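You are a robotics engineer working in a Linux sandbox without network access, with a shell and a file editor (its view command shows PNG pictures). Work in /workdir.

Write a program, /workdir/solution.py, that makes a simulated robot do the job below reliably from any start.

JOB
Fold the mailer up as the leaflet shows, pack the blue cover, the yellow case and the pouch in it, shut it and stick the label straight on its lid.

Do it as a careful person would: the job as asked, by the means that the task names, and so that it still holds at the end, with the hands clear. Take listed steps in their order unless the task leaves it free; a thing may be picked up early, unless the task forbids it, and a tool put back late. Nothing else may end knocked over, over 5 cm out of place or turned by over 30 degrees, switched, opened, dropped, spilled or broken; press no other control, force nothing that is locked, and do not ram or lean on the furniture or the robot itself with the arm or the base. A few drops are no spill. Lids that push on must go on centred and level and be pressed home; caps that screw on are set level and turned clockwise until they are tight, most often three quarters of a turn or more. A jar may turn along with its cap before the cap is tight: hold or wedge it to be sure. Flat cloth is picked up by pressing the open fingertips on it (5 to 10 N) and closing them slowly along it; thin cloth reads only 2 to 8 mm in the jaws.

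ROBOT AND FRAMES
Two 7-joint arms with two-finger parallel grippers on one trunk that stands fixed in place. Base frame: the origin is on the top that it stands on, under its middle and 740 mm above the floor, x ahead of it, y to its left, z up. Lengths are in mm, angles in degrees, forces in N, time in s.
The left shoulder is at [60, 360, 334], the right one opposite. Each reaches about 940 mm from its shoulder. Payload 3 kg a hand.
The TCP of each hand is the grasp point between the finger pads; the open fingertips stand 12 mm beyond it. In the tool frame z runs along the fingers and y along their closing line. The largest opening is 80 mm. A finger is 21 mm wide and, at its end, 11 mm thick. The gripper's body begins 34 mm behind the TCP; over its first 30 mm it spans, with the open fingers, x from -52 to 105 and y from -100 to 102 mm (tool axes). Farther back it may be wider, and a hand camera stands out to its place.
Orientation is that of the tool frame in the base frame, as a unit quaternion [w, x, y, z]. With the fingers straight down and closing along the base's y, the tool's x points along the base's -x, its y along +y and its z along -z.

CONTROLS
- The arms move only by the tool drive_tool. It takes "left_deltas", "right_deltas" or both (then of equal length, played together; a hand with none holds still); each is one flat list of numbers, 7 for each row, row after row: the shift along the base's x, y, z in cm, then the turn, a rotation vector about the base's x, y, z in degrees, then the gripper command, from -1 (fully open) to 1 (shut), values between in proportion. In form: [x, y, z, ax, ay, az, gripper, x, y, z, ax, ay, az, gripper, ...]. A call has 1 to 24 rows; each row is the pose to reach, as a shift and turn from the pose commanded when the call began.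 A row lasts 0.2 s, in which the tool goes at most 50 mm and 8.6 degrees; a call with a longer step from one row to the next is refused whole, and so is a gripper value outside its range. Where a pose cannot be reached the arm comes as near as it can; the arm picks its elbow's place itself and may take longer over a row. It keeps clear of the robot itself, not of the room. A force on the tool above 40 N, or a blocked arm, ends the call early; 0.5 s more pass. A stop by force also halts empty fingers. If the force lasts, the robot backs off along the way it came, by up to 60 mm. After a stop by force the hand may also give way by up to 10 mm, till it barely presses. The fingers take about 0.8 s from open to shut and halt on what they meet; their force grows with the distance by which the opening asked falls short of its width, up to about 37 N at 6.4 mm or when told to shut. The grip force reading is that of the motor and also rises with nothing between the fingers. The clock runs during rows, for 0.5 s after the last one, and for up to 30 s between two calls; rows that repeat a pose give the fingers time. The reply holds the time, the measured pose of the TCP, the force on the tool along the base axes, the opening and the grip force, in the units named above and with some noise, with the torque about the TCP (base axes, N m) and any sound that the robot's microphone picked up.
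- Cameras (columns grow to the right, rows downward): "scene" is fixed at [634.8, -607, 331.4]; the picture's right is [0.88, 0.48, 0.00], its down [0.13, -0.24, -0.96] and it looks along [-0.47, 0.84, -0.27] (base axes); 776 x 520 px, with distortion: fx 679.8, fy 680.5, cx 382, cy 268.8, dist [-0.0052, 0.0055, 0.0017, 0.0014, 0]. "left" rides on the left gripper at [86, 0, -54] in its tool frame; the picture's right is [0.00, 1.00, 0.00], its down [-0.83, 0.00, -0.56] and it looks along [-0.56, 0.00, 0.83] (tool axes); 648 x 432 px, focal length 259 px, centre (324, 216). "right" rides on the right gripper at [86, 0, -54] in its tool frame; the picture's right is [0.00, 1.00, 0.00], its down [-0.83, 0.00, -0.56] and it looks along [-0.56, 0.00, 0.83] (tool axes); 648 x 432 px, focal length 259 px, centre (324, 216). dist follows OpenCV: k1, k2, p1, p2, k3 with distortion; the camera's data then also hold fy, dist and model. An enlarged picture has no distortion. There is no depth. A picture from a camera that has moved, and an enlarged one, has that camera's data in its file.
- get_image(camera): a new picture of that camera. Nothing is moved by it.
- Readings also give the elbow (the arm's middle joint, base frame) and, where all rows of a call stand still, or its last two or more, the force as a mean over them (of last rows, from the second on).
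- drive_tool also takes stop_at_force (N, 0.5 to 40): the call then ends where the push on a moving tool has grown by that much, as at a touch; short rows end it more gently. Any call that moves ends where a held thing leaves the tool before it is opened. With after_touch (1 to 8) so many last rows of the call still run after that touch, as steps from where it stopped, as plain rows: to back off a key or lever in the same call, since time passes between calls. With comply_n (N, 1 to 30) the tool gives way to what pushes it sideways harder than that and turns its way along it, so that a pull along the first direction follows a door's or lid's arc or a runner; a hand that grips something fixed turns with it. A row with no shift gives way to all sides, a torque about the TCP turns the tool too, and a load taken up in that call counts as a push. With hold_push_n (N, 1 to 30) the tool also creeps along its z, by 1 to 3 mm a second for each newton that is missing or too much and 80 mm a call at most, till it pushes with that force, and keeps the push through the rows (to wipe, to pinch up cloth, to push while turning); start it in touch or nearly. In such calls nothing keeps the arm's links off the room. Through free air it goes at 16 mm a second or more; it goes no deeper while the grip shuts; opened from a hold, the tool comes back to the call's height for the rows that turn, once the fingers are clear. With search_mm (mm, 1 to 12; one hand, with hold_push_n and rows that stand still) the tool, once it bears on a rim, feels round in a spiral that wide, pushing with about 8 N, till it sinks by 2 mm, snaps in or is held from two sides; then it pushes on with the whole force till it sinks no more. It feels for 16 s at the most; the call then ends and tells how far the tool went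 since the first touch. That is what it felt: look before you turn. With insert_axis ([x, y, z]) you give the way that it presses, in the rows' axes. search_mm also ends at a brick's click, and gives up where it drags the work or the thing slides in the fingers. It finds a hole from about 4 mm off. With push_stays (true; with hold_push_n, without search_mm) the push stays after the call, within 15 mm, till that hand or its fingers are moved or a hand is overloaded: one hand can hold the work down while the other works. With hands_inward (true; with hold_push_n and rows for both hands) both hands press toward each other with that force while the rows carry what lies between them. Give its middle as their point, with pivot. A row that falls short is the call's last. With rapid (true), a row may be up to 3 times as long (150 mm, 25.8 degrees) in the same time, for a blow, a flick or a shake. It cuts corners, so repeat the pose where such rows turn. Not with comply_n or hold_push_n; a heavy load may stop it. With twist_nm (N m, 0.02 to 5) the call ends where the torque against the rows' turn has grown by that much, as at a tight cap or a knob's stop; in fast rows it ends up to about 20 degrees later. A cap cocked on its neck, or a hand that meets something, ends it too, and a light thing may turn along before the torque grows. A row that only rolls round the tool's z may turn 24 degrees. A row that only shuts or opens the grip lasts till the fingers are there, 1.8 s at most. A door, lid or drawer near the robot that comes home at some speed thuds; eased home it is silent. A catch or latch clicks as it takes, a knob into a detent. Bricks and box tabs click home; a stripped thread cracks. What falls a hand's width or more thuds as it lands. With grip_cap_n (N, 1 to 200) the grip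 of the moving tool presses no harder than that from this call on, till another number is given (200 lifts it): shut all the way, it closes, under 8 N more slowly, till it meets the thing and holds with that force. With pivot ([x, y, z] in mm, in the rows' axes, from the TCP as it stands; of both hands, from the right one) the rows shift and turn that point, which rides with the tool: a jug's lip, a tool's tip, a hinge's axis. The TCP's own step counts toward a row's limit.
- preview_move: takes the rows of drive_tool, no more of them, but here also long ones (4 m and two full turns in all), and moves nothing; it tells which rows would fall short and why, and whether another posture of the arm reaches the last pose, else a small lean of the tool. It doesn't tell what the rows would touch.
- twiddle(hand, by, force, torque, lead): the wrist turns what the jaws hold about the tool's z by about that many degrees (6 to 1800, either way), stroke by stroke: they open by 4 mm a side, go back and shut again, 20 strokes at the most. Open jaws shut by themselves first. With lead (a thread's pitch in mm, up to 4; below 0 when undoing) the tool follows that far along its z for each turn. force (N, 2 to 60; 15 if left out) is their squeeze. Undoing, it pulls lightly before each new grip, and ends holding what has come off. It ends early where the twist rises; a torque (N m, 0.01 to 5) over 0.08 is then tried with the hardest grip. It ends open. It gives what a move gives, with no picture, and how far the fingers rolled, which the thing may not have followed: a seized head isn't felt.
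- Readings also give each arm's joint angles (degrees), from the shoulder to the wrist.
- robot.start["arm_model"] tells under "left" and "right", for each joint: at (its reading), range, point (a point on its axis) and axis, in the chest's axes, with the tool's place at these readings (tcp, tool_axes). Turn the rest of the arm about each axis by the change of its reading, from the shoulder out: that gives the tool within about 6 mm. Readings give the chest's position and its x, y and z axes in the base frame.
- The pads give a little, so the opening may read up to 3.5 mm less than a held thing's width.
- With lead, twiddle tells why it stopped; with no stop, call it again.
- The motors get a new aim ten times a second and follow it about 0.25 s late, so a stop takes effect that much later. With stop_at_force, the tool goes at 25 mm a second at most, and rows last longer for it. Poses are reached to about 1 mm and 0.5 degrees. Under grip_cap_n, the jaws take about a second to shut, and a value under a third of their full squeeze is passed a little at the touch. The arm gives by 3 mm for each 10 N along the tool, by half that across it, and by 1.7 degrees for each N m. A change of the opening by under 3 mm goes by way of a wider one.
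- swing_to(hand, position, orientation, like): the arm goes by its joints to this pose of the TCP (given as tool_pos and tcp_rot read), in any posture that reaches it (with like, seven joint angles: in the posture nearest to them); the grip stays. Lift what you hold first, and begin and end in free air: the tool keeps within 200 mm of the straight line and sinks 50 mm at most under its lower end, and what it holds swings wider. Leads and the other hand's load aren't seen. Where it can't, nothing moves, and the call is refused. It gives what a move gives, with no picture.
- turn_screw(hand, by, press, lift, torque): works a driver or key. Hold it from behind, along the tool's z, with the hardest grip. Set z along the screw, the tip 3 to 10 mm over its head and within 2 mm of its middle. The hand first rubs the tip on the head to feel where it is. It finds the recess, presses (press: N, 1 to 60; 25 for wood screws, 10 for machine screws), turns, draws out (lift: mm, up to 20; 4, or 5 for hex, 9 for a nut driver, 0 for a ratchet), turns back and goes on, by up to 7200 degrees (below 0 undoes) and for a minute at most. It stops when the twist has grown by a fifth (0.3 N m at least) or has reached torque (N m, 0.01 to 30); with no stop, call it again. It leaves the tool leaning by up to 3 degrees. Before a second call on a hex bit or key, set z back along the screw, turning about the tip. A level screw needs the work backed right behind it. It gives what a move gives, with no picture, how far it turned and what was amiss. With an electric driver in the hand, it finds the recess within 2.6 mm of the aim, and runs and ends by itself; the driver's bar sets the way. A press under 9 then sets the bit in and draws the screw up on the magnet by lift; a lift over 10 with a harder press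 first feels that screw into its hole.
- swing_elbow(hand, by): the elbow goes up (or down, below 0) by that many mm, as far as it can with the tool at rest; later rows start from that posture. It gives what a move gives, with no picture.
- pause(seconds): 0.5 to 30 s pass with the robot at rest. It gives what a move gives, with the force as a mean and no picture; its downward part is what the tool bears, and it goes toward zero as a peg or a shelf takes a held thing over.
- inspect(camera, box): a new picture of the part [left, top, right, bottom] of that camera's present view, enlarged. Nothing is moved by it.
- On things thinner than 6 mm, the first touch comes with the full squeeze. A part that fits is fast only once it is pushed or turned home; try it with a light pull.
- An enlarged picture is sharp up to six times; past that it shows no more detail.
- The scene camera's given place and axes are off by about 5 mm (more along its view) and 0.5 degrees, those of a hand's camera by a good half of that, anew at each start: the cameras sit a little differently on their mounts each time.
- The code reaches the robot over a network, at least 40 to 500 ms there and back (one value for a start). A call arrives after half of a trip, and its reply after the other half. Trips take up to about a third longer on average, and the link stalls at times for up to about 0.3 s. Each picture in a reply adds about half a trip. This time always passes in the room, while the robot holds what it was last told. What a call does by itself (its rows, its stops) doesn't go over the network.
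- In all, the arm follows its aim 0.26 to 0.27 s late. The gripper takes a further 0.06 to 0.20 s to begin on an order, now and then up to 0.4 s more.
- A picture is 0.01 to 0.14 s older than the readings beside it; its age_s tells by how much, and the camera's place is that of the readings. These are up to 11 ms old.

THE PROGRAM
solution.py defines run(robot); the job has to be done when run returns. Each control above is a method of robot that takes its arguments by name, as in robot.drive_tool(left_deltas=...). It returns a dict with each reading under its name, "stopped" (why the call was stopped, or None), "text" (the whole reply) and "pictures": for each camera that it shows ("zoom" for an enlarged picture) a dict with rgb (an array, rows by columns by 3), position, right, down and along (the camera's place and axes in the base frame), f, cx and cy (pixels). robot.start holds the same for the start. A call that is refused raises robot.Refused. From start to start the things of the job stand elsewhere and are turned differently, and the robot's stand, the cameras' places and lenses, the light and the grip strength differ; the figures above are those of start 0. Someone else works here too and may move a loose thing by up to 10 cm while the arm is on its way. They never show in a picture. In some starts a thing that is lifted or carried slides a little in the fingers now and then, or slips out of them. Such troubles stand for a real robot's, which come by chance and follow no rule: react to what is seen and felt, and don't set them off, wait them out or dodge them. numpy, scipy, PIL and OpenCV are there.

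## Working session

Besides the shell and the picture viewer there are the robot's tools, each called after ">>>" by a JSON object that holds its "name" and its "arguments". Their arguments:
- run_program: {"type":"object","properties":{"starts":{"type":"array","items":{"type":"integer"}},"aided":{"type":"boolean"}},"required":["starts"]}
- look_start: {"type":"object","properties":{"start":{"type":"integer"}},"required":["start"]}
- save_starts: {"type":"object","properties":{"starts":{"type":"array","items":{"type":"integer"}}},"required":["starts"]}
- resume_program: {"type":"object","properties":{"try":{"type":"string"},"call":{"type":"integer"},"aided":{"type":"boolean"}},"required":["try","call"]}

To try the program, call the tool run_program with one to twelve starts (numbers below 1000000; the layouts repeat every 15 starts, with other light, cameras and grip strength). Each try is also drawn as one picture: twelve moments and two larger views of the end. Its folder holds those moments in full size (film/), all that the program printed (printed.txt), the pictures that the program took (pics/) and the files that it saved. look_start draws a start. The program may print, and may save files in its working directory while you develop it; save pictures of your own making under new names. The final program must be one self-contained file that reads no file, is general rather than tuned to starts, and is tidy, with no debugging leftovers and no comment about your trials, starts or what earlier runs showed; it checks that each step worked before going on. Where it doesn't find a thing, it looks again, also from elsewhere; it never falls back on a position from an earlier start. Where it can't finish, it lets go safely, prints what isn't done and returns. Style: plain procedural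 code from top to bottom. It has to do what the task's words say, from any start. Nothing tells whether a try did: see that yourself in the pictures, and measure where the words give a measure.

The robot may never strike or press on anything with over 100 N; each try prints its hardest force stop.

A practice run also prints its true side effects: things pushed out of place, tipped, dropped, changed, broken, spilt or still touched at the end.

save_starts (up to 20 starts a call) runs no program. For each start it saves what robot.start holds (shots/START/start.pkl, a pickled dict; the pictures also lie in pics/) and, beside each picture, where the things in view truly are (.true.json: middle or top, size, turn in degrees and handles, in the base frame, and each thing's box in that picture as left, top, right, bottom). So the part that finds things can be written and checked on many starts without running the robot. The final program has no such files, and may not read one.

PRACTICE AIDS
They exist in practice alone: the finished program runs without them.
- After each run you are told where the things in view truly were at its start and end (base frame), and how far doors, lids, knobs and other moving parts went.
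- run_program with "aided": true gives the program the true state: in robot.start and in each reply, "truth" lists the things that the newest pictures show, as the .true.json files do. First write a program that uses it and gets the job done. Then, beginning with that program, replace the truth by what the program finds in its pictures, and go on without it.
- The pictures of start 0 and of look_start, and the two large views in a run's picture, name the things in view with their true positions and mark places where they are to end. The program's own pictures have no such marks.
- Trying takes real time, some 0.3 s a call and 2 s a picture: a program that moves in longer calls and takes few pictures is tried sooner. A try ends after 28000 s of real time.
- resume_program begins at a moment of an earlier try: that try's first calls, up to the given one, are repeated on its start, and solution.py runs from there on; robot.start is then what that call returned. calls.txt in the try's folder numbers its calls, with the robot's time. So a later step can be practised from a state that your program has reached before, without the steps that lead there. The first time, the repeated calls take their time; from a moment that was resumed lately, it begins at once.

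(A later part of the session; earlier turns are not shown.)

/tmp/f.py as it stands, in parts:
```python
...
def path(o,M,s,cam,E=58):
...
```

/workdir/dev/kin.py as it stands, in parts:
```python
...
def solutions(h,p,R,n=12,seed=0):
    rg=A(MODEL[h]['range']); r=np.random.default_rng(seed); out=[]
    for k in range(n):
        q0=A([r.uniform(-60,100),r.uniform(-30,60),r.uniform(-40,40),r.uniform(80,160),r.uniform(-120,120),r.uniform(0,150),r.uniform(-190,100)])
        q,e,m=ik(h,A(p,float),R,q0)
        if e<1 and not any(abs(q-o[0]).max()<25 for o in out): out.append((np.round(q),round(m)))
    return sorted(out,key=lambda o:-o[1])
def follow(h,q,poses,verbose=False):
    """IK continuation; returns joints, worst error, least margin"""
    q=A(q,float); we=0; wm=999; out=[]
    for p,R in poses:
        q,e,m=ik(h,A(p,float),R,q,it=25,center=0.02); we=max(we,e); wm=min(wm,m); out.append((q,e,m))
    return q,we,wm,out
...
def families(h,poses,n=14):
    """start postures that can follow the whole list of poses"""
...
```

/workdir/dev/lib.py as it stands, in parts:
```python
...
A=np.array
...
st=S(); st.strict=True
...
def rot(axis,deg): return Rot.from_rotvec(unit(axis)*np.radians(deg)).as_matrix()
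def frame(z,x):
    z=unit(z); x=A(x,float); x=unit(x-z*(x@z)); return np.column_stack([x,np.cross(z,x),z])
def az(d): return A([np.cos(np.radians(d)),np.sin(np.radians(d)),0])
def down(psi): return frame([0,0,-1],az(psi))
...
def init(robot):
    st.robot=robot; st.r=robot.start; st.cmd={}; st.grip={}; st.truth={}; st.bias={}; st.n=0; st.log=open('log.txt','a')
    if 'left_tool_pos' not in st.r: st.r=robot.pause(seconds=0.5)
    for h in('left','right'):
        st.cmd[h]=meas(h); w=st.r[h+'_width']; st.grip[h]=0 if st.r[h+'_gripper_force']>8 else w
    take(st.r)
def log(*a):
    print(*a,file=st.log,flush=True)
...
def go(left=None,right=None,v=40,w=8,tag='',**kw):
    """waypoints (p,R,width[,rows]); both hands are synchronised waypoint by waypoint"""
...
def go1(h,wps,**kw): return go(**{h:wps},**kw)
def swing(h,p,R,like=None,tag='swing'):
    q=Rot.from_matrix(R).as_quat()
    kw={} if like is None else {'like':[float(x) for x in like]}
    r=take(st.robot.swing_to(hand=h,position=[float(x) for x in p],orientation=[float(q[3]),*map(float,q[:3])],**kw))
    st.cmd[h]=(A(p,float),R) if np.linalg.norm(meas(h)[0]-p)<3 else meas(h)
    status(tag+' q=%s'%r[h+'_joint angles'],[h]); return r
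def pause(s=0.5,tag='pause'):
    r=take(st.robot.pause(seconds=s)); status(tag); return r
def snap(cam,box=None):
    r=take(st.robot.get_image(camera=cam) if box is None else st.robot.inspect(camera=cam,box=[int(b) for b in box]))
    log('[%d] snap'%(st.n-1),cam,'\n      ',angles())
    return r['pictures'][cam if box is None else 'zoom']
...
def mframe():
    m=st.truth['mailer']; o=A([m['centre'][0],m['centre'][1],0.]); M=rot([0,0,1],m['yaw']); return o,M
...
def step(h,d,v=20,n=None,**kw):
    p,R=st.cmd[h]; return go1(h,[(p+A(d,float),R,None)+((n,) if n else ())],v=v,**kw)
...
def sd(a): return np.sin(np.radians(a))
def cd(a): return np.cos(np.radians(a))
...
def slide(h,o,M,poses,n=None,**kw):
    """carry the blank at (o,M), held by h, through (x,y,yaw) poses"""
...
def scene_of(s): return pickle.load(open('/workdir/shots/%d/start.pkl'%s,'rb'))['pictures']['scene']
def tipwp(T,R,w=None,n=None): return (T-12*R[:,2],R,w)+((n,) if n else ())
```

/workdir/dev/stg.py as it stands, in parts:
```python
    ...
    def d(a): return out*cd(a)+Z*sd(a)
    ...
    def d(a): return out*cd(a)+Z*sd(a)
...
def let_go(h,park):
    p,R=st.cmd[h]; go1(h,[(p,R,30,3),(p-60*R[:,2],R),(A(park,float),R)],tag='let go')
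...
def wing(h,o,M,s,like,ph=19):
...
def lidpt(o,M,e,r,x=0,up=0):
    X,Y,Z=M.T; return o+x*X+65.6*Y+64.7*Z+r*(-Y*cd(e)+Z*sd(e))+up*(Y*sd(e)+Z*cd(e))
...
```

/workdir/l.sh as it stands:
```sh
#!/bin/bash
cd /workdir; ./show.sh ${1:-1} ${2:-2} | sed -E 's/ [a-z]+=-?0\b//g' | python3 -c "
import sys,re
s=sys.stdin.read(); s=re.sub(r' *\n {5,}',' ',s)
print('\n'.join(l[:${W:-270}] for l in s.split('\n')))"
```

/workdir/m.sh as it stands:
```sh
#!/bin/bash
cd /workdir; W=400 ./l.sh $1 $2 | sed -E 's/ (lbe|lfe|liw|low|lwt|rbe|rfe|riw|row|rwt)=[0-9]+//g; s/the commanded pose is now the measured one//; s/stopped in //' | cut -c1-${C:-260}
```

View /workdir/runs/048_start11/film.png

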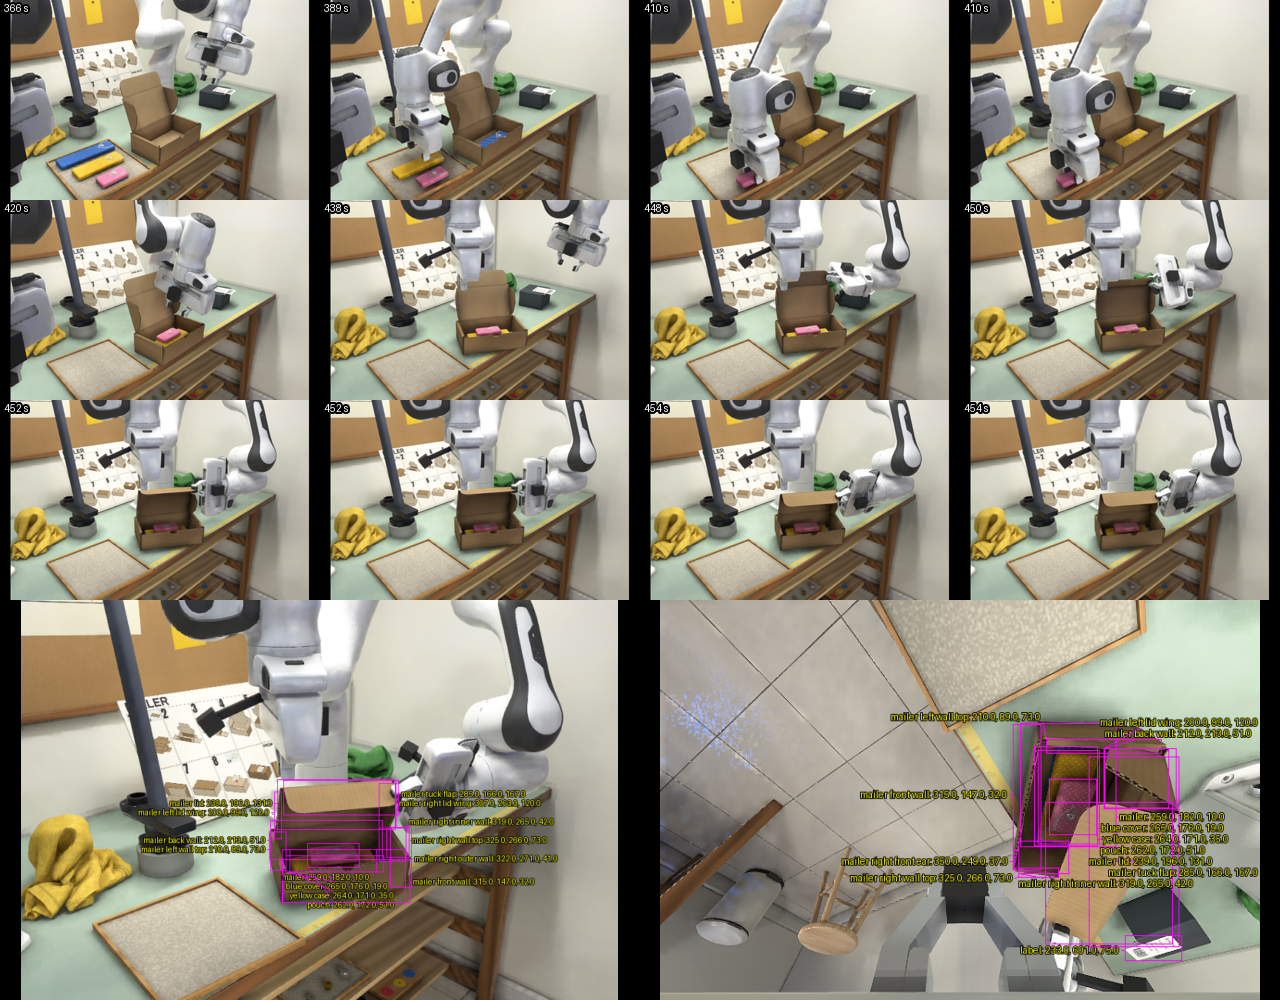

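>>> {"name": "resume_program", "arguments": {"try": "048_start11", "call": 204, "aided": true}}

```text
start 11: the program ran to its end; ended at 459 s after 5 calls; force stops 1, the hardest at 41 N; side effects: order box flap is still touched; order box right dust is still touched; picture: runs/049_start11/film.png
truly, at the start (base frame, mm): mailer middle [254.0, 264.0, 2.0], turned 91.0 degrees; blue cover middle [135.0, -120.0, 14.0], turned 88.0 degrees; mailer inside top [250.0, 263.0, 3.0], turned 91.0 degrees; yellow case middle [212.0, -122.0, 14.0], turned 88.0 degrees; pouch middle [285.0, -124.0, 14.0], turned 88.0 degrees; label middle [233.0, 601.0, 75.0], turned 101.0 degrees; mailer right front ear middle [341.0, 397.0, 2.0], turned to -0.0 degrees (shut 90.0, open 0.0); mailer right inner wall middle [250.0, 473.0, 2.0], turned to 0.0 degrees (shut 90.0, open 0.0); mailer right wall top middle [251.0, 438.0, 2.0], turned to 0.0 degrees (shut 90.0, open 0.0); mailer right outer wall middle [251.0, 403.0, 2.0], turned to -0.0 degrees (shut 90.0, open 0.0); mailer front wall middle [345.0, 265.0, 2.0], turned to -0.0 degrees (shut 90.0, open 0.0); label feeder middle [196.0, 594.0, 38.0], turned 101.0 degrees; mailer left front ear middle [346.0, 134.0, 2.0], turned to -0.0 degrees (shut 90.0, open 0.0); mailer right back ear middle [162.0, 393.0, 2.0], turned to 0.0 degrees (shut 90.0, open 0.0)
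truly, at the end (base frame, mm): mailer middle [260.0, 182.0, 10.0], turned 57.0 degrees; blue cover middle [265.0, 176.0, 19.0], turned 58.0 degrees; yellow case middle [265.0, 171.0, 35.0], turned 58.0 degrees; pouch middle [262.0, 172.0, 51.0], turned 57.0 degrees; label middle [233.0, 601.0, 75.0], turned 101.0 degrees; mailer right lid wing middle [307.0, 263.0, 120.0], turned to 98.3 degrees (shut 90.0, open 0.0); mailer tuck flap middle [285.0, 166.0, 167.0], turned to 86.3 degrees (shut 90.0, open 0.0); mailer right wall top middle [325.0, 266.0, 73.0], turned to 89.3 degrees (shut 90.0, open 0.0); mailer left lid wing middle [200.0, 99.0, 120.0], turned to 75.8 degrees (shut 90.0, open 0.0); mailer left wall top middle [211.0, 89.0, 73.0], turned to 93.9 degrees (shut 90.0, open 0.0); mailer lid middle [240.0, 196.0, 131.0], turned to 26.9 degrees (shut 90.0, open 0.0); mailer left outer wall middle [205.0, 89.0, 42.0], turned to 89.5 degrees (shut 90.0, open 0.0); mailer left inner wall middle [209.0, 95.0, 42.0], turned to 85.5 degrees (shut 90.0, open 0.0); mailer left front ear middle [236.0, 72.0, 37.0], turned to 89.5 degrees (shut 90.0, open 0.0); mailer left back ear middle [177.0, 110.0, 48.0], turned to 89.5 degrees (shut 90.0, open 0.0); mailer right inner wall middle [319.0, 265.0, 42.0], turned to 90.0 degrees (shut 90.0, open 0.0)
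truly, parts that move: mailer right front ear turns from 90 (shut) to 0 (open) degrees: -0 at the start, -0 to 89.5 on the way, 89.5 at the end; mailer right inner wall turns from 90 (shut) to 0 (open) degrees: 0 at the start, 0 to 90 on the way, 90 at the end; mailer right wall top turns from 90 (shut) to 0 (open) degrees: 0 at the start, 0 to 89.4 on the way, 89.3 at the end; mailer right outer wall turns from 90 (shut) to 0 (open) degrees: -0 at the start, -0 to 89.5 on the way, 89.5 at the end; mailer front wall turns from 90 (shut) to 0 (open) degrees: -0 at the start, -0 to 84.9 on the way, 84.9 at the end; mailer left front ear turns from 90 (shut) to 0 (open) degrees: -0 at the start, -0 to 89.5 on the way, 89.5 at the end; mailer right back ear turns from 90 (shut) to 0 (open) degrees: 0 at the start, 0 to 89.5 on the way, 89.5 at the end; mailer lid turns from 90 (shut) to 0 (open) degrees: -15.6 at the start, -19.2 to 27.8 on the way, 26.9 at the end
```

```bash
cd /workdir; C=230 ./m.sh 1 2
```

```text
runs/049_start11
[1] snap left M[259, 182, 11] y57 t9 bw=85 fw=85 llw=76 l=27 rlw=98 tft=86
[2] snap scene M[259, 182, 11] y57 t9 bw=85 fw=85 llw=76 l=27 rlw=98 tft=86
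[3] snap scene M[259, 182, 11] y57 t9 bw=85 fw=85 llw=76 l=27 rlw=98 tft=86
[4 t459] swing q=[45.8, 17.0, 36.5, 172.0, -154.8, 89.4, -6.6] | R [166.5, 2.6, 109.9] F[0.0, -0.1, -0.4] w0.0 M[260, 182, 10] y57 t9 llw=76 l=27 rlw=98 tft=86
[5] snap right M[260, 182, 10] y57 t9 llw=76 l=27 rlw=98 tft=86
```

View /tmp/a.png

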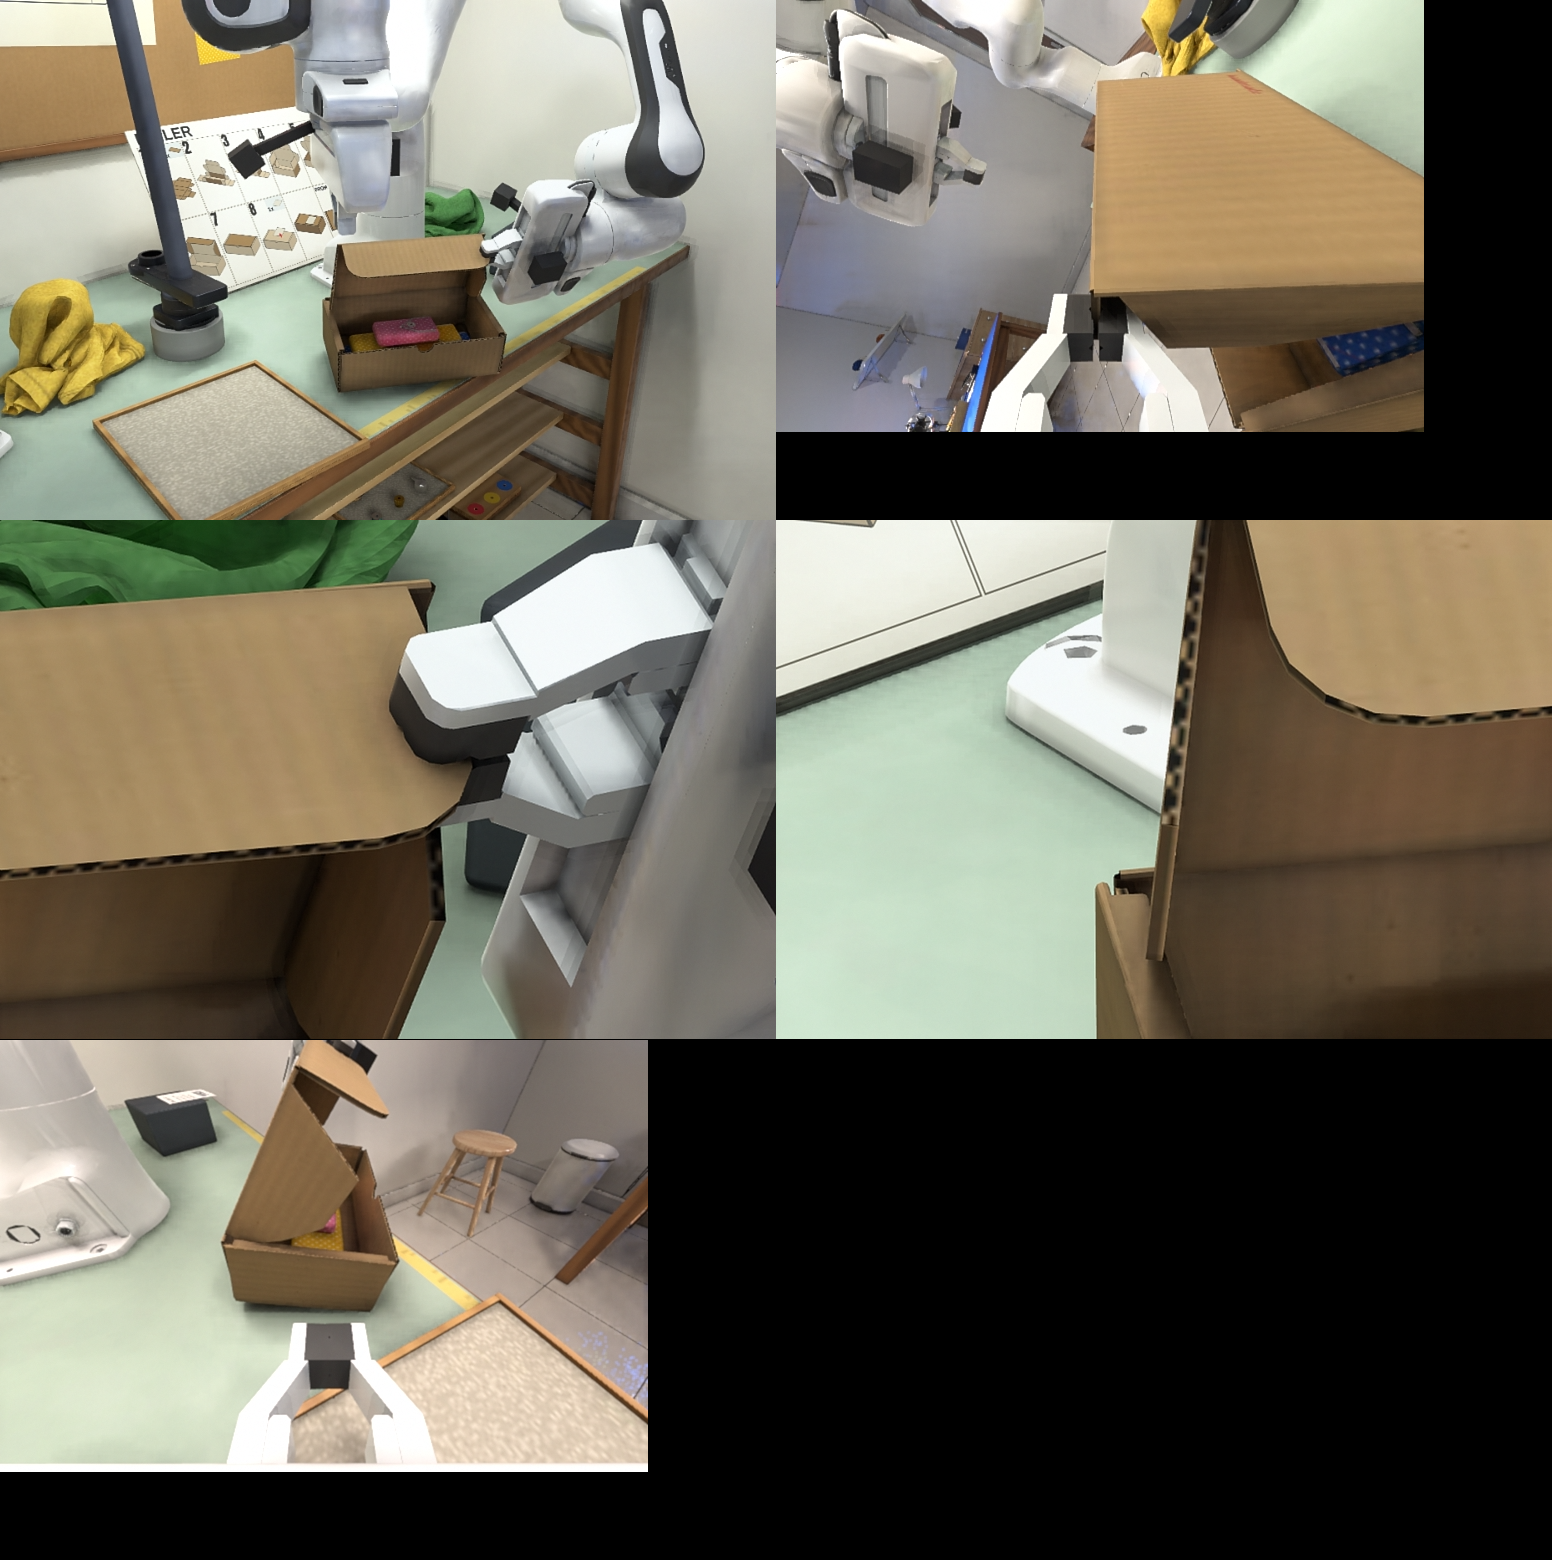

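```bash
cd /workdir
cat >> dev/stg.py <<'EOF'
def tippose(o,M,e,th,back=0,x=50,d=45,skew=50):
    X,Y,Z=M.T; t=-Y*cd(e-th)+Z*sd(e-th); z=-t*cd(skew)-X*sd(skew)
    return lidpt(o,M,e,114.5,x)+d*t-back*z,frame(z,-t)
def sqpose(o,M,e,a,front,w,n=None,phi=0,x=-50):
    """tips a beyond the lid's top edge, front finger's inner face `front` before the lid"""
    X,Y,Z=M.T; l=-Y*cd(e-phi)+Z*sd(e-phi); nn=-Y*sd(e-phi)-Z*cd(e-phi)
    return tipwp(lidpt(o,M,e,114.5+a,x,-front)-w/2*nn,frame(-l,-X),w,n)
EOF
cat > /tmp/t.py <<'EOF'
import sys; sys.path.insert(0,'/workdir/dev')
from stg import *; import kin
for pos in[(300,150,45),(295,150,55),(300,130,50)]:
    o=A([*pos[:2],0.]); M=rot(Z,pos[2]); print(pos)
    P=[tippose(o,M,111,0,60)]+[tippose(o,M,e,th) for e,th in[(111,0),(108,45),(100,80),(98,103)]]+[tippose(o,M,98,103,80)]
    kin.families('left',P,30)
    print(' squeezer')
    P=[sqpose(o,M,98,40,35,50)[:2]]+[sqpose(o,M,e,-22,7,10)[:2] for e in(98,60,28)]+[sqpose(o,M,28,40,30,40)[:2]]
    kin.families('right',P,12)
EOF
python3 /tmp/t.py; head -16 runs/046_start11/log.txt | cut -c1-200; sed -n 108,122p runs/046_start11/calls.txt; tail -3 runs/045_start11/calls.txt
```

```text
(300, 150, 45)
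 squeezer
    [45, 11, 32, 121, -16, 55, 41] -> [-7, 29, 48, 134, 56, 51, -53] margin 37
    [-30, -46, 97, 119, 43, 66, 1] -> [-78, -47, 112, 131, 96, 104, -64] margin 41
(295, 150, 55)
 squeezer
    [-26, -36, 97, 124, 34, 58, -3] -> [-82, -52, 114, 122, 90, 110, -67] margin 43
    [42, 8, 35, 126, -15, 52, 32] -> [-2, 33, 43, 126, 45, 59, -50] margin 38
(300, 130, 50)
 squeezer
    [-25, -34, 96, 126, 32, 58, 2] -> [-81, -49, 113, 128, 90, 107, -67] margin 39
    [40, 6, 36, 127, -14, 52, 35] -> [-4, 28, 42, 132, 51, 58, -53] margin 35
    [66, 5, 10, 128, -10, 51, 32] -> [19, 23, 18, 131, 60, 66, -58] margin 36
[1 t322] let go | L [376.6, 326.8, 143.3] F[-0.1, 0.0, 0.4] w39.5 | R [451.0, -147.3, 249.7] F[-0.5, -0.5, 0.3] w29.6  
       M[311, 141, 2] y48 t0 bw=84 fw=84 l=-15 rbe=90 rfe=90 riw=90 rlw=90 row=90 rwt=90 tft=0
[2 t325] swing q=[9.9, 2.9, 11.2, 143.9, 19.9, 46.1, -125.5] | L [441.6, 178.4, 151.0] F[0.3, -0.3, -0.3] w39.5  
       M[311, 141, 2] y48 t0 bw=84 fw=84 l=-15 rbe=90 rfe=90 riw=90 rlw=90 row=90 rwt=90 tft=0
[3 t326]  | L [432.2, 173.3, 130.9] F[1.2, 0.3, 0.0] w29.8 | R [451.1, -147.3, 249.5] F[1.0, -0.4, 0.5] w29.6  
       M[311, 141, 2] y48 t0 bw=84 fw=84 l=-15 rbe=90 rfe=90 riw=90 rlw=90 row=90 rwt=90 tft=0
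[4 t328]  | L [421.1, 165.3, 87.2] F[0.2, 0.1, -0.2] w29.8 | R [451.2, -147.4, 249.5] F[-0.1, 0.0, 0.3] w29.6  
       M[311, 141, 2] y48 t0 bw=84 fw=84 lfe=90 l=-15 rbe=90 rfe=90 riw=90 rlw=90 row=90 rwt=90
[5 t330]  | L [411.7, 157.0, 49.2] F[-0.3, 0.2, -0.0] w29.8 | R [451.1, -147.4, 249.5] F[0.2, 0.1, -0.1] w29.6  
       M[309, 145, 2] y50 t0 bw=84 fw=84 lfe=90 l=-15 rbe=90 rfe=90 riw=90 rlw=90 row=90 rwt=89
[6 t331] F grip | L [411.7, 157.0, 49.4] F[-0.7, -0.5, 0.8] w2.4 | R [451.1, -147.3, 249.6] F[0.2, 0.1, -0.2] w29.6  
       M[313, 143, 2] y48 t0 bw=84 fw=84 lfe=90 l=-20 rbe=90 rfe=90 riw=90 rlw=91 row=90 rwt=89
[6, 18, 20, 147, 21, 28, -125]
[7 t335] slide | L [364.7, 341.2, 49.3] F[2.5, -2.2, 5.3] w2.4 | R [451.1, -147.3, 249.5] F[-0.2, -0.1, -0.2] w29.6  
       M[328, 249, 2] y108 t0 bw=84 fw=84 lfe=90 l=-20 rbe=90 rfe=90 riw=90 rlw=91 row=90 rwt=89
[8 t336]  | L [364.6, 341.3, 49.3] F[1.4, -0.8, 6.2] w2.4 | R [450.4, -148.0, 249.5] F[-0.8, -0.3, -0.5] w39.7  
108 271.7 s drive_tool
109 274.6 s drive_tool
110 276.4 s drive_tool
111 278.4 s drive_tool
112 281.0 s drive_tool
113 283.2 s drive_tool
114 286.2 s drive_tool
115 289.1 s drive_tool
116 292.1 s drive_tool
117 294.5 s drive_tool
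118 295.9 s drive_tool
119 296.8 s drive_tool
120 299.8 s swing_to
121 301.7 s drive_tool
122 303.7 s drive_tool
125 314.8 s pause
126 318.0 s drive_tool
127 318.0 s get_image
```

```bash
cd /workdir; cat > /tmp/t.py <<'EOF'
import sys; sys.path.insert(0,'/workdir/dev')
from stg import *; import kin
F=np.diag([-1,-1,1])
for pos in[(300,150,45),(300,170,40)]:
  for sk in(50,62):
    for fl in(np.eye(3),F):
      o=A([*pos[:2],0.]); M=rot(Z,pos[2]); print(pos,sk,fl[0,0])
      P=[tippose(o,M,111,0,40,skew=sk)]+[tippose(o,M,e,th,skew=sk) for e,th in[(111,0),(108,45),(100,80),(98,103)]]+[tippose(o,M,98,103,80,skew=sk)]
      P=[(p,R@fl) for p,R in P]
      for q,m in kin.solutions('left',*P[-2],8)[:2]:
          q1,e,m1,out=kin.follow('left',q,[(p,R@fl) for p,R in[tippose(o,M,np.interp(t,[0,103],[111,98]),t,skew=sk) for t in range(100,-1,-10)]])
          print('  ',q.astype(int).tolist(),'<-',q1.round().astype(int).tolist(),round(e),round(m1))
EOF
python3 /tmp/t.py
```

```text
(300, 150, 45) 50 1.0
   [32, 33, -17, 123, 25, 120, -84] <- [21, -38, -37, 174, 23, 71, -162] 8 0
   [3, 32, 11, 124, 20, 115, -72] <- [-2, -32, -9, 173, 36, 78, -174] 0 1
(300, 150, 45) 50 -1
   [50, 38, -35, 122, 28, 125, 87] <- [26, -41, -44, 174, 18, 69, 22] 12 0
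   [-61, 84, 69, 125, -11, 110, -197] <- [-143, 99, 82, 174, -55, 111, -209] 365 0
(300, 150, 45) 62 1.0
   [30, 31, -20, 127, 32, 118, -82] <- [22, -23, -37, 168, 30, 81, -173] 0 6
   [-1, 29, 10, 129, 27, 111, -71] <- [-9, -18, -4, 166, 37, 88, -181] 0 8
(300, 150, 45) 62 -1
   [69, 56, -60, 123, 41, 138, 72] <- [100, 46, -109, 162, 54, 118, -26] 0 12
   [-69, 83, 69, 131, -10, 101, -196] <- [-141, 99, 75, 168, -50, 114, -209] 376 0
(300, 170, 40) 50 1.0
   [32, 34, -17, 121, 19, 121, -87] <- [23, -33, -40, 169, 19, 75, -167] 0 5
   [4, 33, 11, 122, 14, 117, -74] <- [-4, -26, -10, 168, 31, 81, -179] 0 6
(300, 170, 40) 50 -1
   [55, 42, -41, 120, 24, 127, 80] <- [32, -38, -52, 170, 12, 73, 20] 0 4
   [13, 32, 1, 122, 16, 118, 102] <- [9, -28, -24, 169, 26, 78, 6] 0 5
(300, 170, 40) 62 1.0
   [29, 32, -20, 125, 27, 119, -84] <- [20, -17, -35, 162, 27, 86, -178] 0 12
   [-1, 30, 9, 126, 22, 114, -73] <- [-11, -13, -3, 161, 32, 90, -185] 0 13
(300, 170, 40) 62 -1
   [60, 47, -51, 122, 33, 130, 77] <- [44, -28, -62, 163, 17, 81, 12] 0 11
   [-67, 83, 69, 127, -11, 107, -196] <- [-134, 99, 82, 162, -47, 119, -209] 385 0
```

```bash
cd /workdir; cat >> dev/stg.py <<'EOF'
def tippose(o,M,e,th,back=0,x=-40,d=46,skew=20):
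    X,Y,Z=M.T; t=-Y*cd(e-th)+Z*sd(e-th); z=-t*cd(skew)+X*sd(skew)
    return lidpt(o,M,e,114.5,x)+d*t-back*z,frame(z,-X)
def sqpose(o,M,e,a,front,w,n=None,phi=0,x=50):
    """tips a beyond the lid's top edge, front finger's inner face `front` before the lid"""
    X,Y,Z=M.T; l=-Y*cd(e-phi)+Z*sd(e-phi); nn=-Y*sd(e-phi)-Z*cd(e-phi)
    return tipwp(lidpt(o,M,e,114.5+a,x,-front)-w/2*nn,frame(-l,X),w,n)
EOF
cat > /tmp/t.py <<'EOF'
import sys; sys.path.insert(0,'/workdir/dev')
from stg import *; import kin
for pos in[(290,120,0),(290,125,20),(295,135,35),(300,135,50)]:
    o=A([*pos[:2],0.]); M=rot(Z,pos[2]); print(pos)
    P=[tippose(o,M,111,0,60)]+[tippose(o,M,e,th) for e,th in[(111,0),(108,45),(105,80),(104,108)]]+[tippose(o,M,104,108,80)]
    kin.families('right',P,12)
    print(' squeezer')
    P=[sqpose(o,M,104,40,35,50)[:2]]+[sqpose(o,M,e,-22,7,10)[:2] for e in(104,60,30)]+[sqpose(o,M,30,40,30,40)[:2]]
    kin.families('left',P,16)
EOF
python3 /tmp/t.py
```

```text
(290, 120, 0)
 squeezer
    [63, -50, -51, 170, -34, 46, -134] -> [74, 30, -13, 114, -20, 92, -111] margin 2
    [41, -39, -23, 172, -2, 40, -156] -> [57, 29, 5, 113, -26, 95, -106] margin 0
(290, 125, 20)
    [-33, -58, 98, 101, 31, 72, 36] -> [-68, -26, 129, 161, 157, 100, -70] margin 0
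 squeezer
(295, 135, 35)
    [-23, -49, 98, 114, 23, 59, 28] -> [-76, -34, 125, 154, 136, 111, -66] margin 18
 squeezer
(300, 135, 50)
    [52, 5, 36, 126, -40, 53, 59] -> [-8, 33, 44, 141, 87, 72, -75] margin 30
    [-10, -35, 93, 128, 10, 44, 25] -> [-84, -43, 123, 143, 119, 122, -65] margin 31
 squeezer
```

```bash
cd /workdir
cat >> dev/stg.py <<'EOF'
def lid_e():
    return 180-st.truth['mailer back wall']['now']-st.truth['mailer lid']['now']
def pack(name,o,M,zrest,h='left'):
    X,Y,Z=M.T; t=st.truth[name]; c=A(t['centre'],float); ax=az(t['yaw'])
    ax=ax*np.sign(ax@az(60)); R=frame(-Z,ax); g=A([c[0],c[1],24.])
    Rl=rot(X,15)@frame(-Z,X); q=o-9*Y+max(47,zrest+28)*Z; up=-Rl[:,2]
    via=[o-110*Y+150*Z,o-110*Y-150*X+150*Z]
    go1(h,[(via[0],Rl,70),(via[1],R),(A([c[0],c[1],110]),R),(g+40*Z,R),(g+40*Z,R,None,2)]); go1(h,[(g,R),(g,R,None,2)],v=15); go1(h,[(g,R,0,4)],tag='grip '+name)
    go1(h,[(g+30*Z,R)],v=15)
    go1(h,[(g+90*Z,R),(via[1],R),(via[0],Rl),(q+90*up,Rl),(None,None,None,2)]); go1(h,[(q,Rl),(None,None,None,2)],v=15,tag='in')
    w=st.r[h+'_width']
    go1(h,[(q,Rl,w+7,4),(q+90*up,Rl)],v=20,tag='out')
    o,M=mframe(); log(name,(M.T@(A(st.truth[name]['centre'])-o)).round(),st.truth[name]['yaw'],st.truth[name]['tilt'])
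def tippose(o,M,e,th,b=34,pitch=None,w=0,x=35,n=None):
    """outer finger's tip edge on the tuck, b from its crease"""
    X,Y,Z=M.T; d=lambda a:-Y*cd(a)+Z*sd(a); a=e-th if pitch is None else pitch
    P=lidpt(o,M,e,114.5,x)+b*d(e-th)+(1.5*d(e-th+90)-w/2*d(a+90) if pitch is not None else 0)
    return tipwp(P,frame(-d(a),-X),w,n)
def backer(o,M,e,back=0,s=82,x=38,ang=28):
    X,Y,Z=M.T; l=-Y*cd(e)+Z*sd(e); n=-Y*sd(e)-Z*cd(e); R=frame(-X*cd(ang)+n*sd(ang),n)
    return tipwp(lidpt(o,M,e,s,x,3+back)-10.5*R[:,0]+back*X,R,0)
def sqpose(o,M,e,a,front,w,n=None,phi=0,x=0):
    """tips a beyond the lid's top edge, front finger's inner face `front` before the lid"""
    X,Y,Z=M.T; l=-Y*cd(e-phi)+Z*sd(e-phi); nn=-Y*sd(e-phi)-Z*cd(e-phi)
    return tipwp(lidpt(o,M,e,114.5+a,x,-front)-w/2*nn,frame(-l,-X),w,n)
EOF
cat > /tmp/t.py <<'EOF'
import sys; sys.path.insert(0,'/workdir/dev')
from stg import *; import kin
for pos in[(300,150,58),(300,150,68),(300,150,78)]:
    o=A([*pos[:2],0.]); M=rot(Z,pos[2]); print(pos)
    P=[tippose(o,M,111,15,90)]+[tippose(o,M,e,th) for e,th in[(111,15),(110,45),(109,80),(108,105)]]+[tippose(o,M,108,158,pitch=30,w=32),sqpose(o,M,108,40,35,50,phi=12)]+[sqpose(o,M,e,-22,7,10) for e in(100,70,42)]+[sqpose(o,M,0,-22,0,80,phi=-90)]
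    kin.families('right',[p[:2] for p in P],12)
    print(' backer')
    kin.families('left',[backer(o,M,108,40)[:2],backer(o,M,108)[:2]],16)
EOF
python3 /tmp/t.py
```

```text
(300, 150, 58)
    [52, 19, 27, 104, -16, 62, 28] -> [59, 27, 7, 124, -6, 30, 13] margin 48
    [-41, -50, 99, 102, 46, 74, -10] -> [-49, -63, 111, 118, 73, 60, -34] margin 36
 backer
    [20, 45, -44, 157, 58, 120, 49] -> [27, 37, -42, 162, 68, 118, 55] margin 12
    [-13, 31, -21, 159, 51, 101, 61] -> [-4, 27, -18, 164, 62, 101, 62] margin 10
    [83, -40, -140, 164, 23, 74, 90] -> [89, -41, -134, 168, 35, 67, 87] margin 6
    [22, -92, -141, 161, -41, 87, -209] -> [27, -92, -147, 167, -46, 77, -207] margin 0
(300, 150, 68)
    [50, 15, 30, 110, -16, 59, 19] -> [56, 27, 10, 124, -9, 29, 4] margin 46
    [-36, -47, 98, 107, 43, 70, -19] -> [-48, -63, 111, 118, 73, 61, -45] margin 36
 backer
    [15, 45, -41, 164, 63, 118, 44] -> [22, 36, -38, 169, 74, 116, 51] margin 5
    [-17, 32, -21, 166, 55, 99, 54] -> [-9, 27, -16, 170, 68, 99, 56] margin 4
    [0, -89, -151, 167, -52, 94, -209] -> [6, -88, -160, 171, -60, 84, -207] margin 0
(300, 150, 78)
    [48, 11, 32, 115, -14, 56, 9] -> [53, 27, 12, 124, -11, 29, -4] margin 45
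    [-29, -52, 92, 112, 49, 72, -32] -> [-48, -63, 110, 119, 73, 61, -55] margin 36
 backer
    [60, 94, -41, 162, 68, 177, 4] -> [46, 55, -45, 174, 91, 143, 44] margin 0
    [101, 98, 8, 166, -75, 156, -192] -> [110, 84, 1, 174, -92, 146, -206] margin 0
```

```bash
cd /workdir; cat >> dev/stg.py <<'EOF'
def tuck_crease(o,M,e):
    X,Y,Z=M.T
    go(left=[(None,None,0,1)],right=[(None,None,50,1)])
    swing('left',*backer(o,M,e,60)[:2],like=[-13,31,-21,159,51,101,61])
    p,R,_=tippose(o,M,e,0,75); R=tippose(o,M,e,15)[1]
    swing('right',p+20*Z,R,like=[52,19,27,104,-16,62,28])
    go(right=[(p,R),(tippose(o,M,e,0)[0],R),(None,None,None,2)],v=15); go(right=[tippose(o,M,e,15,n=5)],tag='pinch')
    go(right=[tippose(o,M,e,th) for th in range(20,int(e)-4,5)],v=20,tag='fold')
    go(left=[backer(o,M,e,15),(None,None,None,2)]); go(left=[backer(o,M,e),(None,None,None,2)],v=8,tag='backer'); snap('scene')
    go(right=[tippose(o,M,e,e,pitch=8,w=14,n=4)]+[tippose(o,M,e,th,pitch=p,w=w) for th,p,w in[(120,18,24),(130,22,28),(140,26,32),(150,28,32),(158,30,32)]],v=5,w=4,tag='push'); snap('scene')
    pause(4)
    go(right=[tippose(o,M,e,th,b,pitch=30,w=32) for th,b in[(140,34),(120,36),(95,40),(70,60)]],left=[(None,None),(None,None),backer(o,M,e,15),backer(o,M,e,70)],v=12,tag='off')
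def lid_shut(o,M,e):
    X,Y,Z=M.T
    go(right=[sqpose(o,M,e,40,32,46,phi=8),sqpose(o,M,e,12,32,46,phi=8),(None,None,None,2)],v=20,tag='above')
    go(right=[sqpose(o,M,e,-34*cd(180-th),1.5+34*sd(th),w,phi=8*(th<130)) for th,w in[(100,42),(115,38),(130,32),(145,25)]]+[sqpose(o,M,e,-26,9,11,4)],v=5,tag='squeeze'); snap('scene')
    go(right=[sqpose(o,M,a,-26,9,11) for a in np.linspace(e,45,12)[1:]],v=20,tag='carry'); pause(3); snap('scene')
    def Q(e,phi,w,up=1.5):
        nn=-Y*sd(e-phi)-Z*cd(e-phi); l=-Y*cd(e-phi)+Z*sd(e-phi)
        return tipwp(lidpt(o,M,e,88.5,0,up)+w/2*nn,frame(-l,-X),w)
    go(right=[Q(43,-10,24),Q(41,-25,44),Q(38,-40,66),Q(35,-55,80)],v=10,w=4,tag='turn'); snap('scene')
    def D(e): return tipwp(lidpt(o,M,e,88.5,0,1.5)-40*Y,frame(-Z,-X),80)
    go(right=[D(a) for a in(30,25,20,15,10)],v=5,tag='down'); snap('scene')
    go(right=[D(5),D(0),D(-3)],v=3,stop_at_force=12,tag='home'); pause(4); snap('scene')
    step('right',60*Z,v=8,tag='up'); pause(3); snap('scene')
EOF
cat > solution.py <<'EOF'
import sys; sys.path.insert(0,'/workdir/dev')
from stg import *
def run(robot):
    init(robot); st.scene=scene_of(11); st.grip['right']=30; st.grip['left']=0
    snap('scene'); o,M=mframe()
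    wing('right',o,M,-1,[27,31,9,136,100,60,10],ph=lid_e()-90); snap('scene')
    go1('right',[(st.cmd['right'][0]+100*Z,None)]); swing('right',A([480,-400,250]),down(200),like=[0,20,0,120,0,60,0])
    o,M=slide('left',o,M,[(300,150,55)])
    let_go('left',[420,150,200])
    snap('scene')
    o,M=mframe()
    for n,z in(('blue cover',3),('yellow case',19),('pouch',35)): pack(n,o,M,z)
    go(left=[(o-110*M[:,1]+170*Z,None),(A([420,420,220]),None)])
    snap('scene')
EOF
```

```text
(no output)
```

>>> {"name": "resume_program", "arguments": {"try": "046_start11", "call": 134, "aided": true}}

```text
start 11: the program ran to its end; ended at 419 s after 38 calls; force stops 0; side effects: none; picture: runs/050_start11/film.png
truly, at the start (base frame, mm): mailer middle [254.0, 264.0, 2.0], turned 91.0 degrees; blue cover middle [135.0, -120.0, 14.0], turned 88.0 degrees; mailer inside top [250.0, 263.0, 3.0], turned 91.0 degrees; yellow case middle [212.0, -122.0, 14.0], turned 88.0 degrees; pouch middle [285.0, -124.0, 14.0], turned 88.0 degrees; label middle [233.0, 601.0, 75.0], turned 101.0 degrees; mailer right front ear middle [341.0, 397.0, 2.0], turned to -0.0 degrees (shut 90.0, open 0.0); mailer right inner wall middle [250.0, 473.0, 2.0], turned to 0.0 degrees (shut 90.0, open 0.0); mailer right wall top middle [251.0, 438.0, 2.0], turned to 0.0 degrees (shut 90.0, open 0.0); mailer right outer wall middle [251.0, 403.0, 2.0], turned to -0.0 degrees (shut 90.0, open 0.0); mailer front wall middle [345.0, 265.0, 2.0], turned to -0.0 degrees (shut 90.0, open 0.0); label feeder middle [196.0, 594.0, 38.0], turned 101.0 degrees; mailer left front ear middle [346.0, 134.0, 2.0], turned to -0.0 degrees (shut 90.0, open 0.0); mailer right back ear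 middle [162.0, 393.0, 2.0], turned to 0.0 degrees (shut 90.0, open 0.0)
truly, at the end (base frame, mm): mailer middle [300.0, 154.0, 2.0], turned 56.0 degrees; blue cover middle [301.0, 151.0, 11.0], turned 56.0 degrees; yellow case middle [303.0, 152.0, 27.0], turned 56.0 degrees; pouch middle [302.0, 153.0, 43.0], turned 55.0 degrees; label middle [233.0, 601.0, 75.0], turned 101.0 degrees; mailer right lid wing middle [301.0, 271.0, 127.0], turned to 88.8 degrees (shut 90.0, open 0.0); mailer right wall top middle [359.0, 241.0, 65.0], turned to 89.4 degrees (shut 90.0, open 0.0); mailer right back ear middle [329.0, 261.0, 34.0], turned to 89.5 degrees (shut 90.0, open 0.0); mailer right outer wall middle [361.0, 243.0, 33.0], turned to 89.5 degrees (shut 90.0, open 0.0); mailer right inner wall middle [357.0, 238.0, 34.0], turned to 90.0 degrees (shut 90.0, open 0.0); mailer tuck flap middle [202.0, 219.0, 197.0], turned to 0.4 degrees (shut 90.0, open 0.0); mailer lid middle [228.0, 202.0, 118.0], turned to -15.8 degrees (shut 90.0, open 0.0); label feeder middle [196.0, 594.0, 38.0], turned 101.0 degrees; mailer back wall middle [248.0, 188.0, 33.0], turned to 84.2 degrees (shut 90.0, open 0.0); mailer front wall middle [351.0, 119.0, 33.0], turned to 84.2 degrees (shut 90.0, open 0.0); mailer left lid wing middle [192.0, 110.0, 127.0], turned to 90.1 degrees (shut 90.0, open 0.0)
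truly, parts that move: mailer right front ear turns from 90 (shut) to 0 (open) degrees: -0 at the start, -0 to 89.5 on the way, 89.5 at the end; mailer right inner wall turns from 90 (shut) to 0 (open) degrees: 0 at the start, 0 to 90 on the way, 90 at the end; mailer right wall top turns from 90 (shut) to 0 (open) degrees: 0 at the start, 0 to 89.5 on the way, 89.4 at the end; mailer right outer wall turns from 90 (shut) to 0 (open) degrees: -0 at the start, -0 to 89.5 on the way, 89.5 at the end; mailer front wall turns from 90 (shut) to 0 (open) degrees: -0 at the start, -0 to 84.3 on the way, 84.2 at the end; mailer left front ear turns from 90 (shut) to 0 (open) degrees: -0 at the start, -0 to 89.5 on the way, 89.5 at the end; mailer right back ear turns from 90 (shut) to 0 (open) degrees: 0 at the start, 0 to 89.5 on the way, 89.5 at the end; mailer left inner wall turns from 90 (shut) to 0 (open) degrees: 98.8 at the start, 98.8 to 98.9 on the way, 98.9 at the end
```

```bash
cd /workdir; C=230 ./m.sh 0.6 4 | sed -E 's/\| R \[4(79|80)[^|]*w[0-9.]+//'
```

```text
runs/050_start11
[1] snap scene M[328, 249, 2] y108 t0 bw=84 fw=84 l=-20 rlw=91
[2 t336]  | L [364.7, 341.1, 49.2] F[1.8, -0.9, 5.6] w2.5 | R [451.1, -147.3, 249.6] F[0.0, 0.0, -0.3] w39.7 M[328, 249, 2] y108 t0 bw=84 fw=84 l=-20 rlw=91
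[3 t339] swing q=[46.4, 21.0, -11.5, 153.8, 109.2, 88.5, -19.3] | R [267.4, 9.3, 127.1] F[0.3, -0.3, 0.0] w39.7 M[328, 249, 2] y108 t0 bw=84 fw=84 llw=1 rlw=91
[4 t341] wing | L [364.4, 340.9, 49.1] F[-0.4, -0.7, 5.3] w2.5 | R [249.6, 66.5, 90.1] F[1.5, -2.2, 9.9] w39.7 M[328, 248, 2] y108 t0 bw=84 fw=84 llw=1
[5 t343] sweep1 | L [365.2, 341.8, 49.4] F[2.3, 1.7, 5.6] w2.5 | R [288.1, 83.0, 107.5] F[-2.0, -1.0, -1.9] w39.2 M[331, 248, 3] y110 t1 fw=84 llw=32
[6 t345] sweep2 | L [364.3, 341.2, 49.1] F[0.4, 1.3, 5.7] w2.5 | R [279.1, 137.9, 111.2] F[0.8, -2.5, -1.0] w39.7 M[326, 249, 2] y108 t0 fw=84 llw=125 l=-20
[7 t347] squeeze | L [364.7, 341.8, 49.3] F[0.4, 2.4, 4.5] w2.5 | R [277.8, 138.0, 110.8] F[-0.4, -2.3, -0.2] w12.5 M[328, 249, 2] y108 t0 fw=84 llw=153 l=-20
[8 t353] pause | L [364.8, 341.8, 49.3] F[0.7, 2.8, 4.4] w2.5 | R [277.8, 138.0, 110.8] F[-0.9, -2.7, 0.2] w12.5 M[328, 249, 2] y108 t0 fw=84 llw=153 l=-20
[9 t357] out | L [364.6, 341.0, 49.1] F[-1.0, -0.9, 7.2] w2.5 | R [307.7, 49.3, 140.0] F[-0.3, -0.1, 0.7] w40.6 M[328, 249, 2] y108 t0 bw=84 fw=84 llw=90
[47, 22, -10, 146, 111, 86, -13]
[10] snap scene M[328, 249, 2] y108 t0 bw=84 fw=84 llw=90
[11 t358]  | L [364.7, 340.8, 49.1] F[-0.3, -0.4, 7.4] w2.5 | R [308.0, 51.4, 240.4] F[0.5, -0.3, 1.2] w40.6 M[328, 249, 2] y108 t0 bw=84 fw=84 llw=90 l=-20 rlw=90
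[12 t361] swing q=[-6.7, -15.0, 1.4, 148.3, 0.3, 46.6, -25.5]  M[328, 249, 2] y108 t0 bw=84 fw=84 l=-20 rlw=89
[13 t365] slide | L [396.6, 177.3, 48.9] F[-0.4, 0.1, 2.4] w2.5  M[300, 152, 2] y55 t0 bw=84 fw=84 l=-20 rlw=89
[14 t368] let go | L [419.7, 151.7, 200.0] F[0.1, 0.1, 0.7] w29.8  M[299, 154, 2] y56 t0 bw=84 fw=84 l=-16 rlw=89
[15] snap scene M[299, 154, 2] y56 t0 bw=84 fw=84 llw=90 l=-16 rlw=89
[16 t372]  | L [143.0, -64.8, 62.0] F[-0.0, 0.2, -0.2] w69.9  M[299, 154, 2] y56 t0 bw=84 fw=84 llw=90 l=-16
[17 t373]  | L [140.0, -65.6, 25.2] F[-0.1, -0.1, 0.0] w69.9  M[299, 154, 2] y56 t0 bw=84 fw=84 llw=90 l=-16
[18 t375] grip blue cover | L [140.0, -65.6, 25.2] F[0.2, 0.2, 0.1] w48.8  M[299, 154, 2] y56 t0 bw=84 fw=84 llw=90 l=-16
[19 t376]  | L [140.5, -66.3, 53.9] F[-0.1, 0.6, -0.6] w48.8  M[299, 154, 2] y56 t0 bw=84 fw=84 llw=90 l=-16
[20 t379]  | L [326.3, 134.6, 133.7] F[-0.6, 0.6, -0.6] w48.8  M[299, 154, 2] y56 t0 bw=84 fw=84 llw=90 l=-16 rlw=89
[21 t382] in | L [303.2, 148.5, 47.2] F[0.4, -0.8, 0.5] w48.8  M[298, 155, 2] y56 t0 bw=84 fw=84 l=-16
[22 t384] out | L [325.3, 136.1, 133.7] F[0.3, 0.0, 0.6] w55.7  M[300, 154, 2] y56 t0 bw=84 fw=84 llw=90 l=-16 rlw=89
blue cover [-2. -3. 11.] 56.0 0
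[23 t387]  | L [215.6, -75.5, 63.2] F[0.4, -0.5, -0.4] w69.8  M[300, 154, 2] y56 t0 bw=84 fw=84 llw=90 l=-16
[24 t389]  | L [216.3, -76.6, 23.1] F[0.2, 0.1, -0.2] w69.8  M[300, 154, 2] y56 t0 bw=84 fw=84 llw=90 l=-16
[25 t390] grip yellow case | L [216.3, -74.8, 23.8] F[0.1, -0.1, 0.2] w48.9  M[300, 154, 2] y56 t0 bw=84 fw=84 llw=90 l=-16
[26 t391]  | L [216.4, -72.4, 54.0] F[0.5, -0.8, -0.6] w48.9  M[300, 154, 2] y56 t0 bw=84 fw=84 llw=90 l=-16
[27 t395]  | L [326.8, 135.4, 133.6] F[-0.4, 0.8, -0.3] w48.9  M[300, 154, 2] y56 t0 bw=84 fw=84 llw=90 l=-16 rlw=89
[28 t397] in | L [305.4, 148.9, 47.4] F[0.2, 0.3, 0.2] w48.9  M[300, 154, 2] y56 t0 bw=84 fw=84 l=-16
[29 t399] out | L [326.2, 136.3, 134.9] F[-0.5, -0.1, 0.3] w55.8  M[300, 154, 2] y56 t0 bw=84 fw=84 llw=90 l=-16 rlw=89
yellow case [ 0. -4. 27.] 56.0 0
[30 t402]  | L [289.3, -84.2, 61.5] F[0.2, 0.0, -0.3] w69.7  M[300, 154, 2] y56 t0 bw=84 fw=84 llw=90 l=-16
[31 t404]  | L [288.0, -84.3, 24.0] F[-0.0, 0.0, -0.1] w69.7  M[300, 154, 2] y56 t0 bw=84 fw=84 llw=90 l=-16
[32 t406] grip pouch | L [288.5, -84.7, 24.1] F[-0.1, -0.4, -0.0] w40.5  M[300, 154, 2] y56 t0 bw=84 fw=84 llw=90 l=-16
[33 t407]  | L [291.7, -84.3, 54.9] F[-0.3, 0.7, 0.2] w40.5  M[300, 154, 2] y56 t0 bw=84 fw=84 llw=90 l=-16
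[34 t410]  | L [327.1, 136.8, 152.2] F[-0.5, 0.3, 0.3] w40.5  M[300, 154, 2] y56 t0 bw=84 fw=84 llw=90 l=-16 rlw=89
[35 t412] in | L [305.7, 150.0, 62.8] F[-0.0, -0.2, -0.2] w40.5  M[300, 154, 2] y56 t0 bw=84 fw=84 l=-16
[36 t415] out | L [324.8, 136.0, 150.8] F[-0.3, 0.0, -0.8] w47.6  M[300, 154, 2] y56 t0 bw=84 fw=84 llw=90 l=-16 rlw=89
pouch [ 0. -2. 43.] 55.0 0
[37 t418]  | L [420.2, 418.1, 216.8] F[0.1, -0.8, 0.3] w47.6  M[300, 154, 2] y56 t0 bw=84 fw=84 llw=90 l=-16 rlw=89
[38] snap scene M[300, 154, 2] y56 t0 bw=84 fw=84 l=-16 rlw=89
```

```bash
cd /workdir
cat > solution.py <<'EOF'
import sys; sys.path.insert(0,'/workdir/dev')
from stg import *
def run(robot):
    init(robot); st.scene=scene_of(11); st.grip['right']=40; st.grip['left']=47
    snap('scene'); o,M=mframe()
    tuck_crease(o,M,lid_e()); snap('scene')
    o,M=mframe(); lid_shut(o,M,lid_e())
EOF
```

```text
(no output)
```

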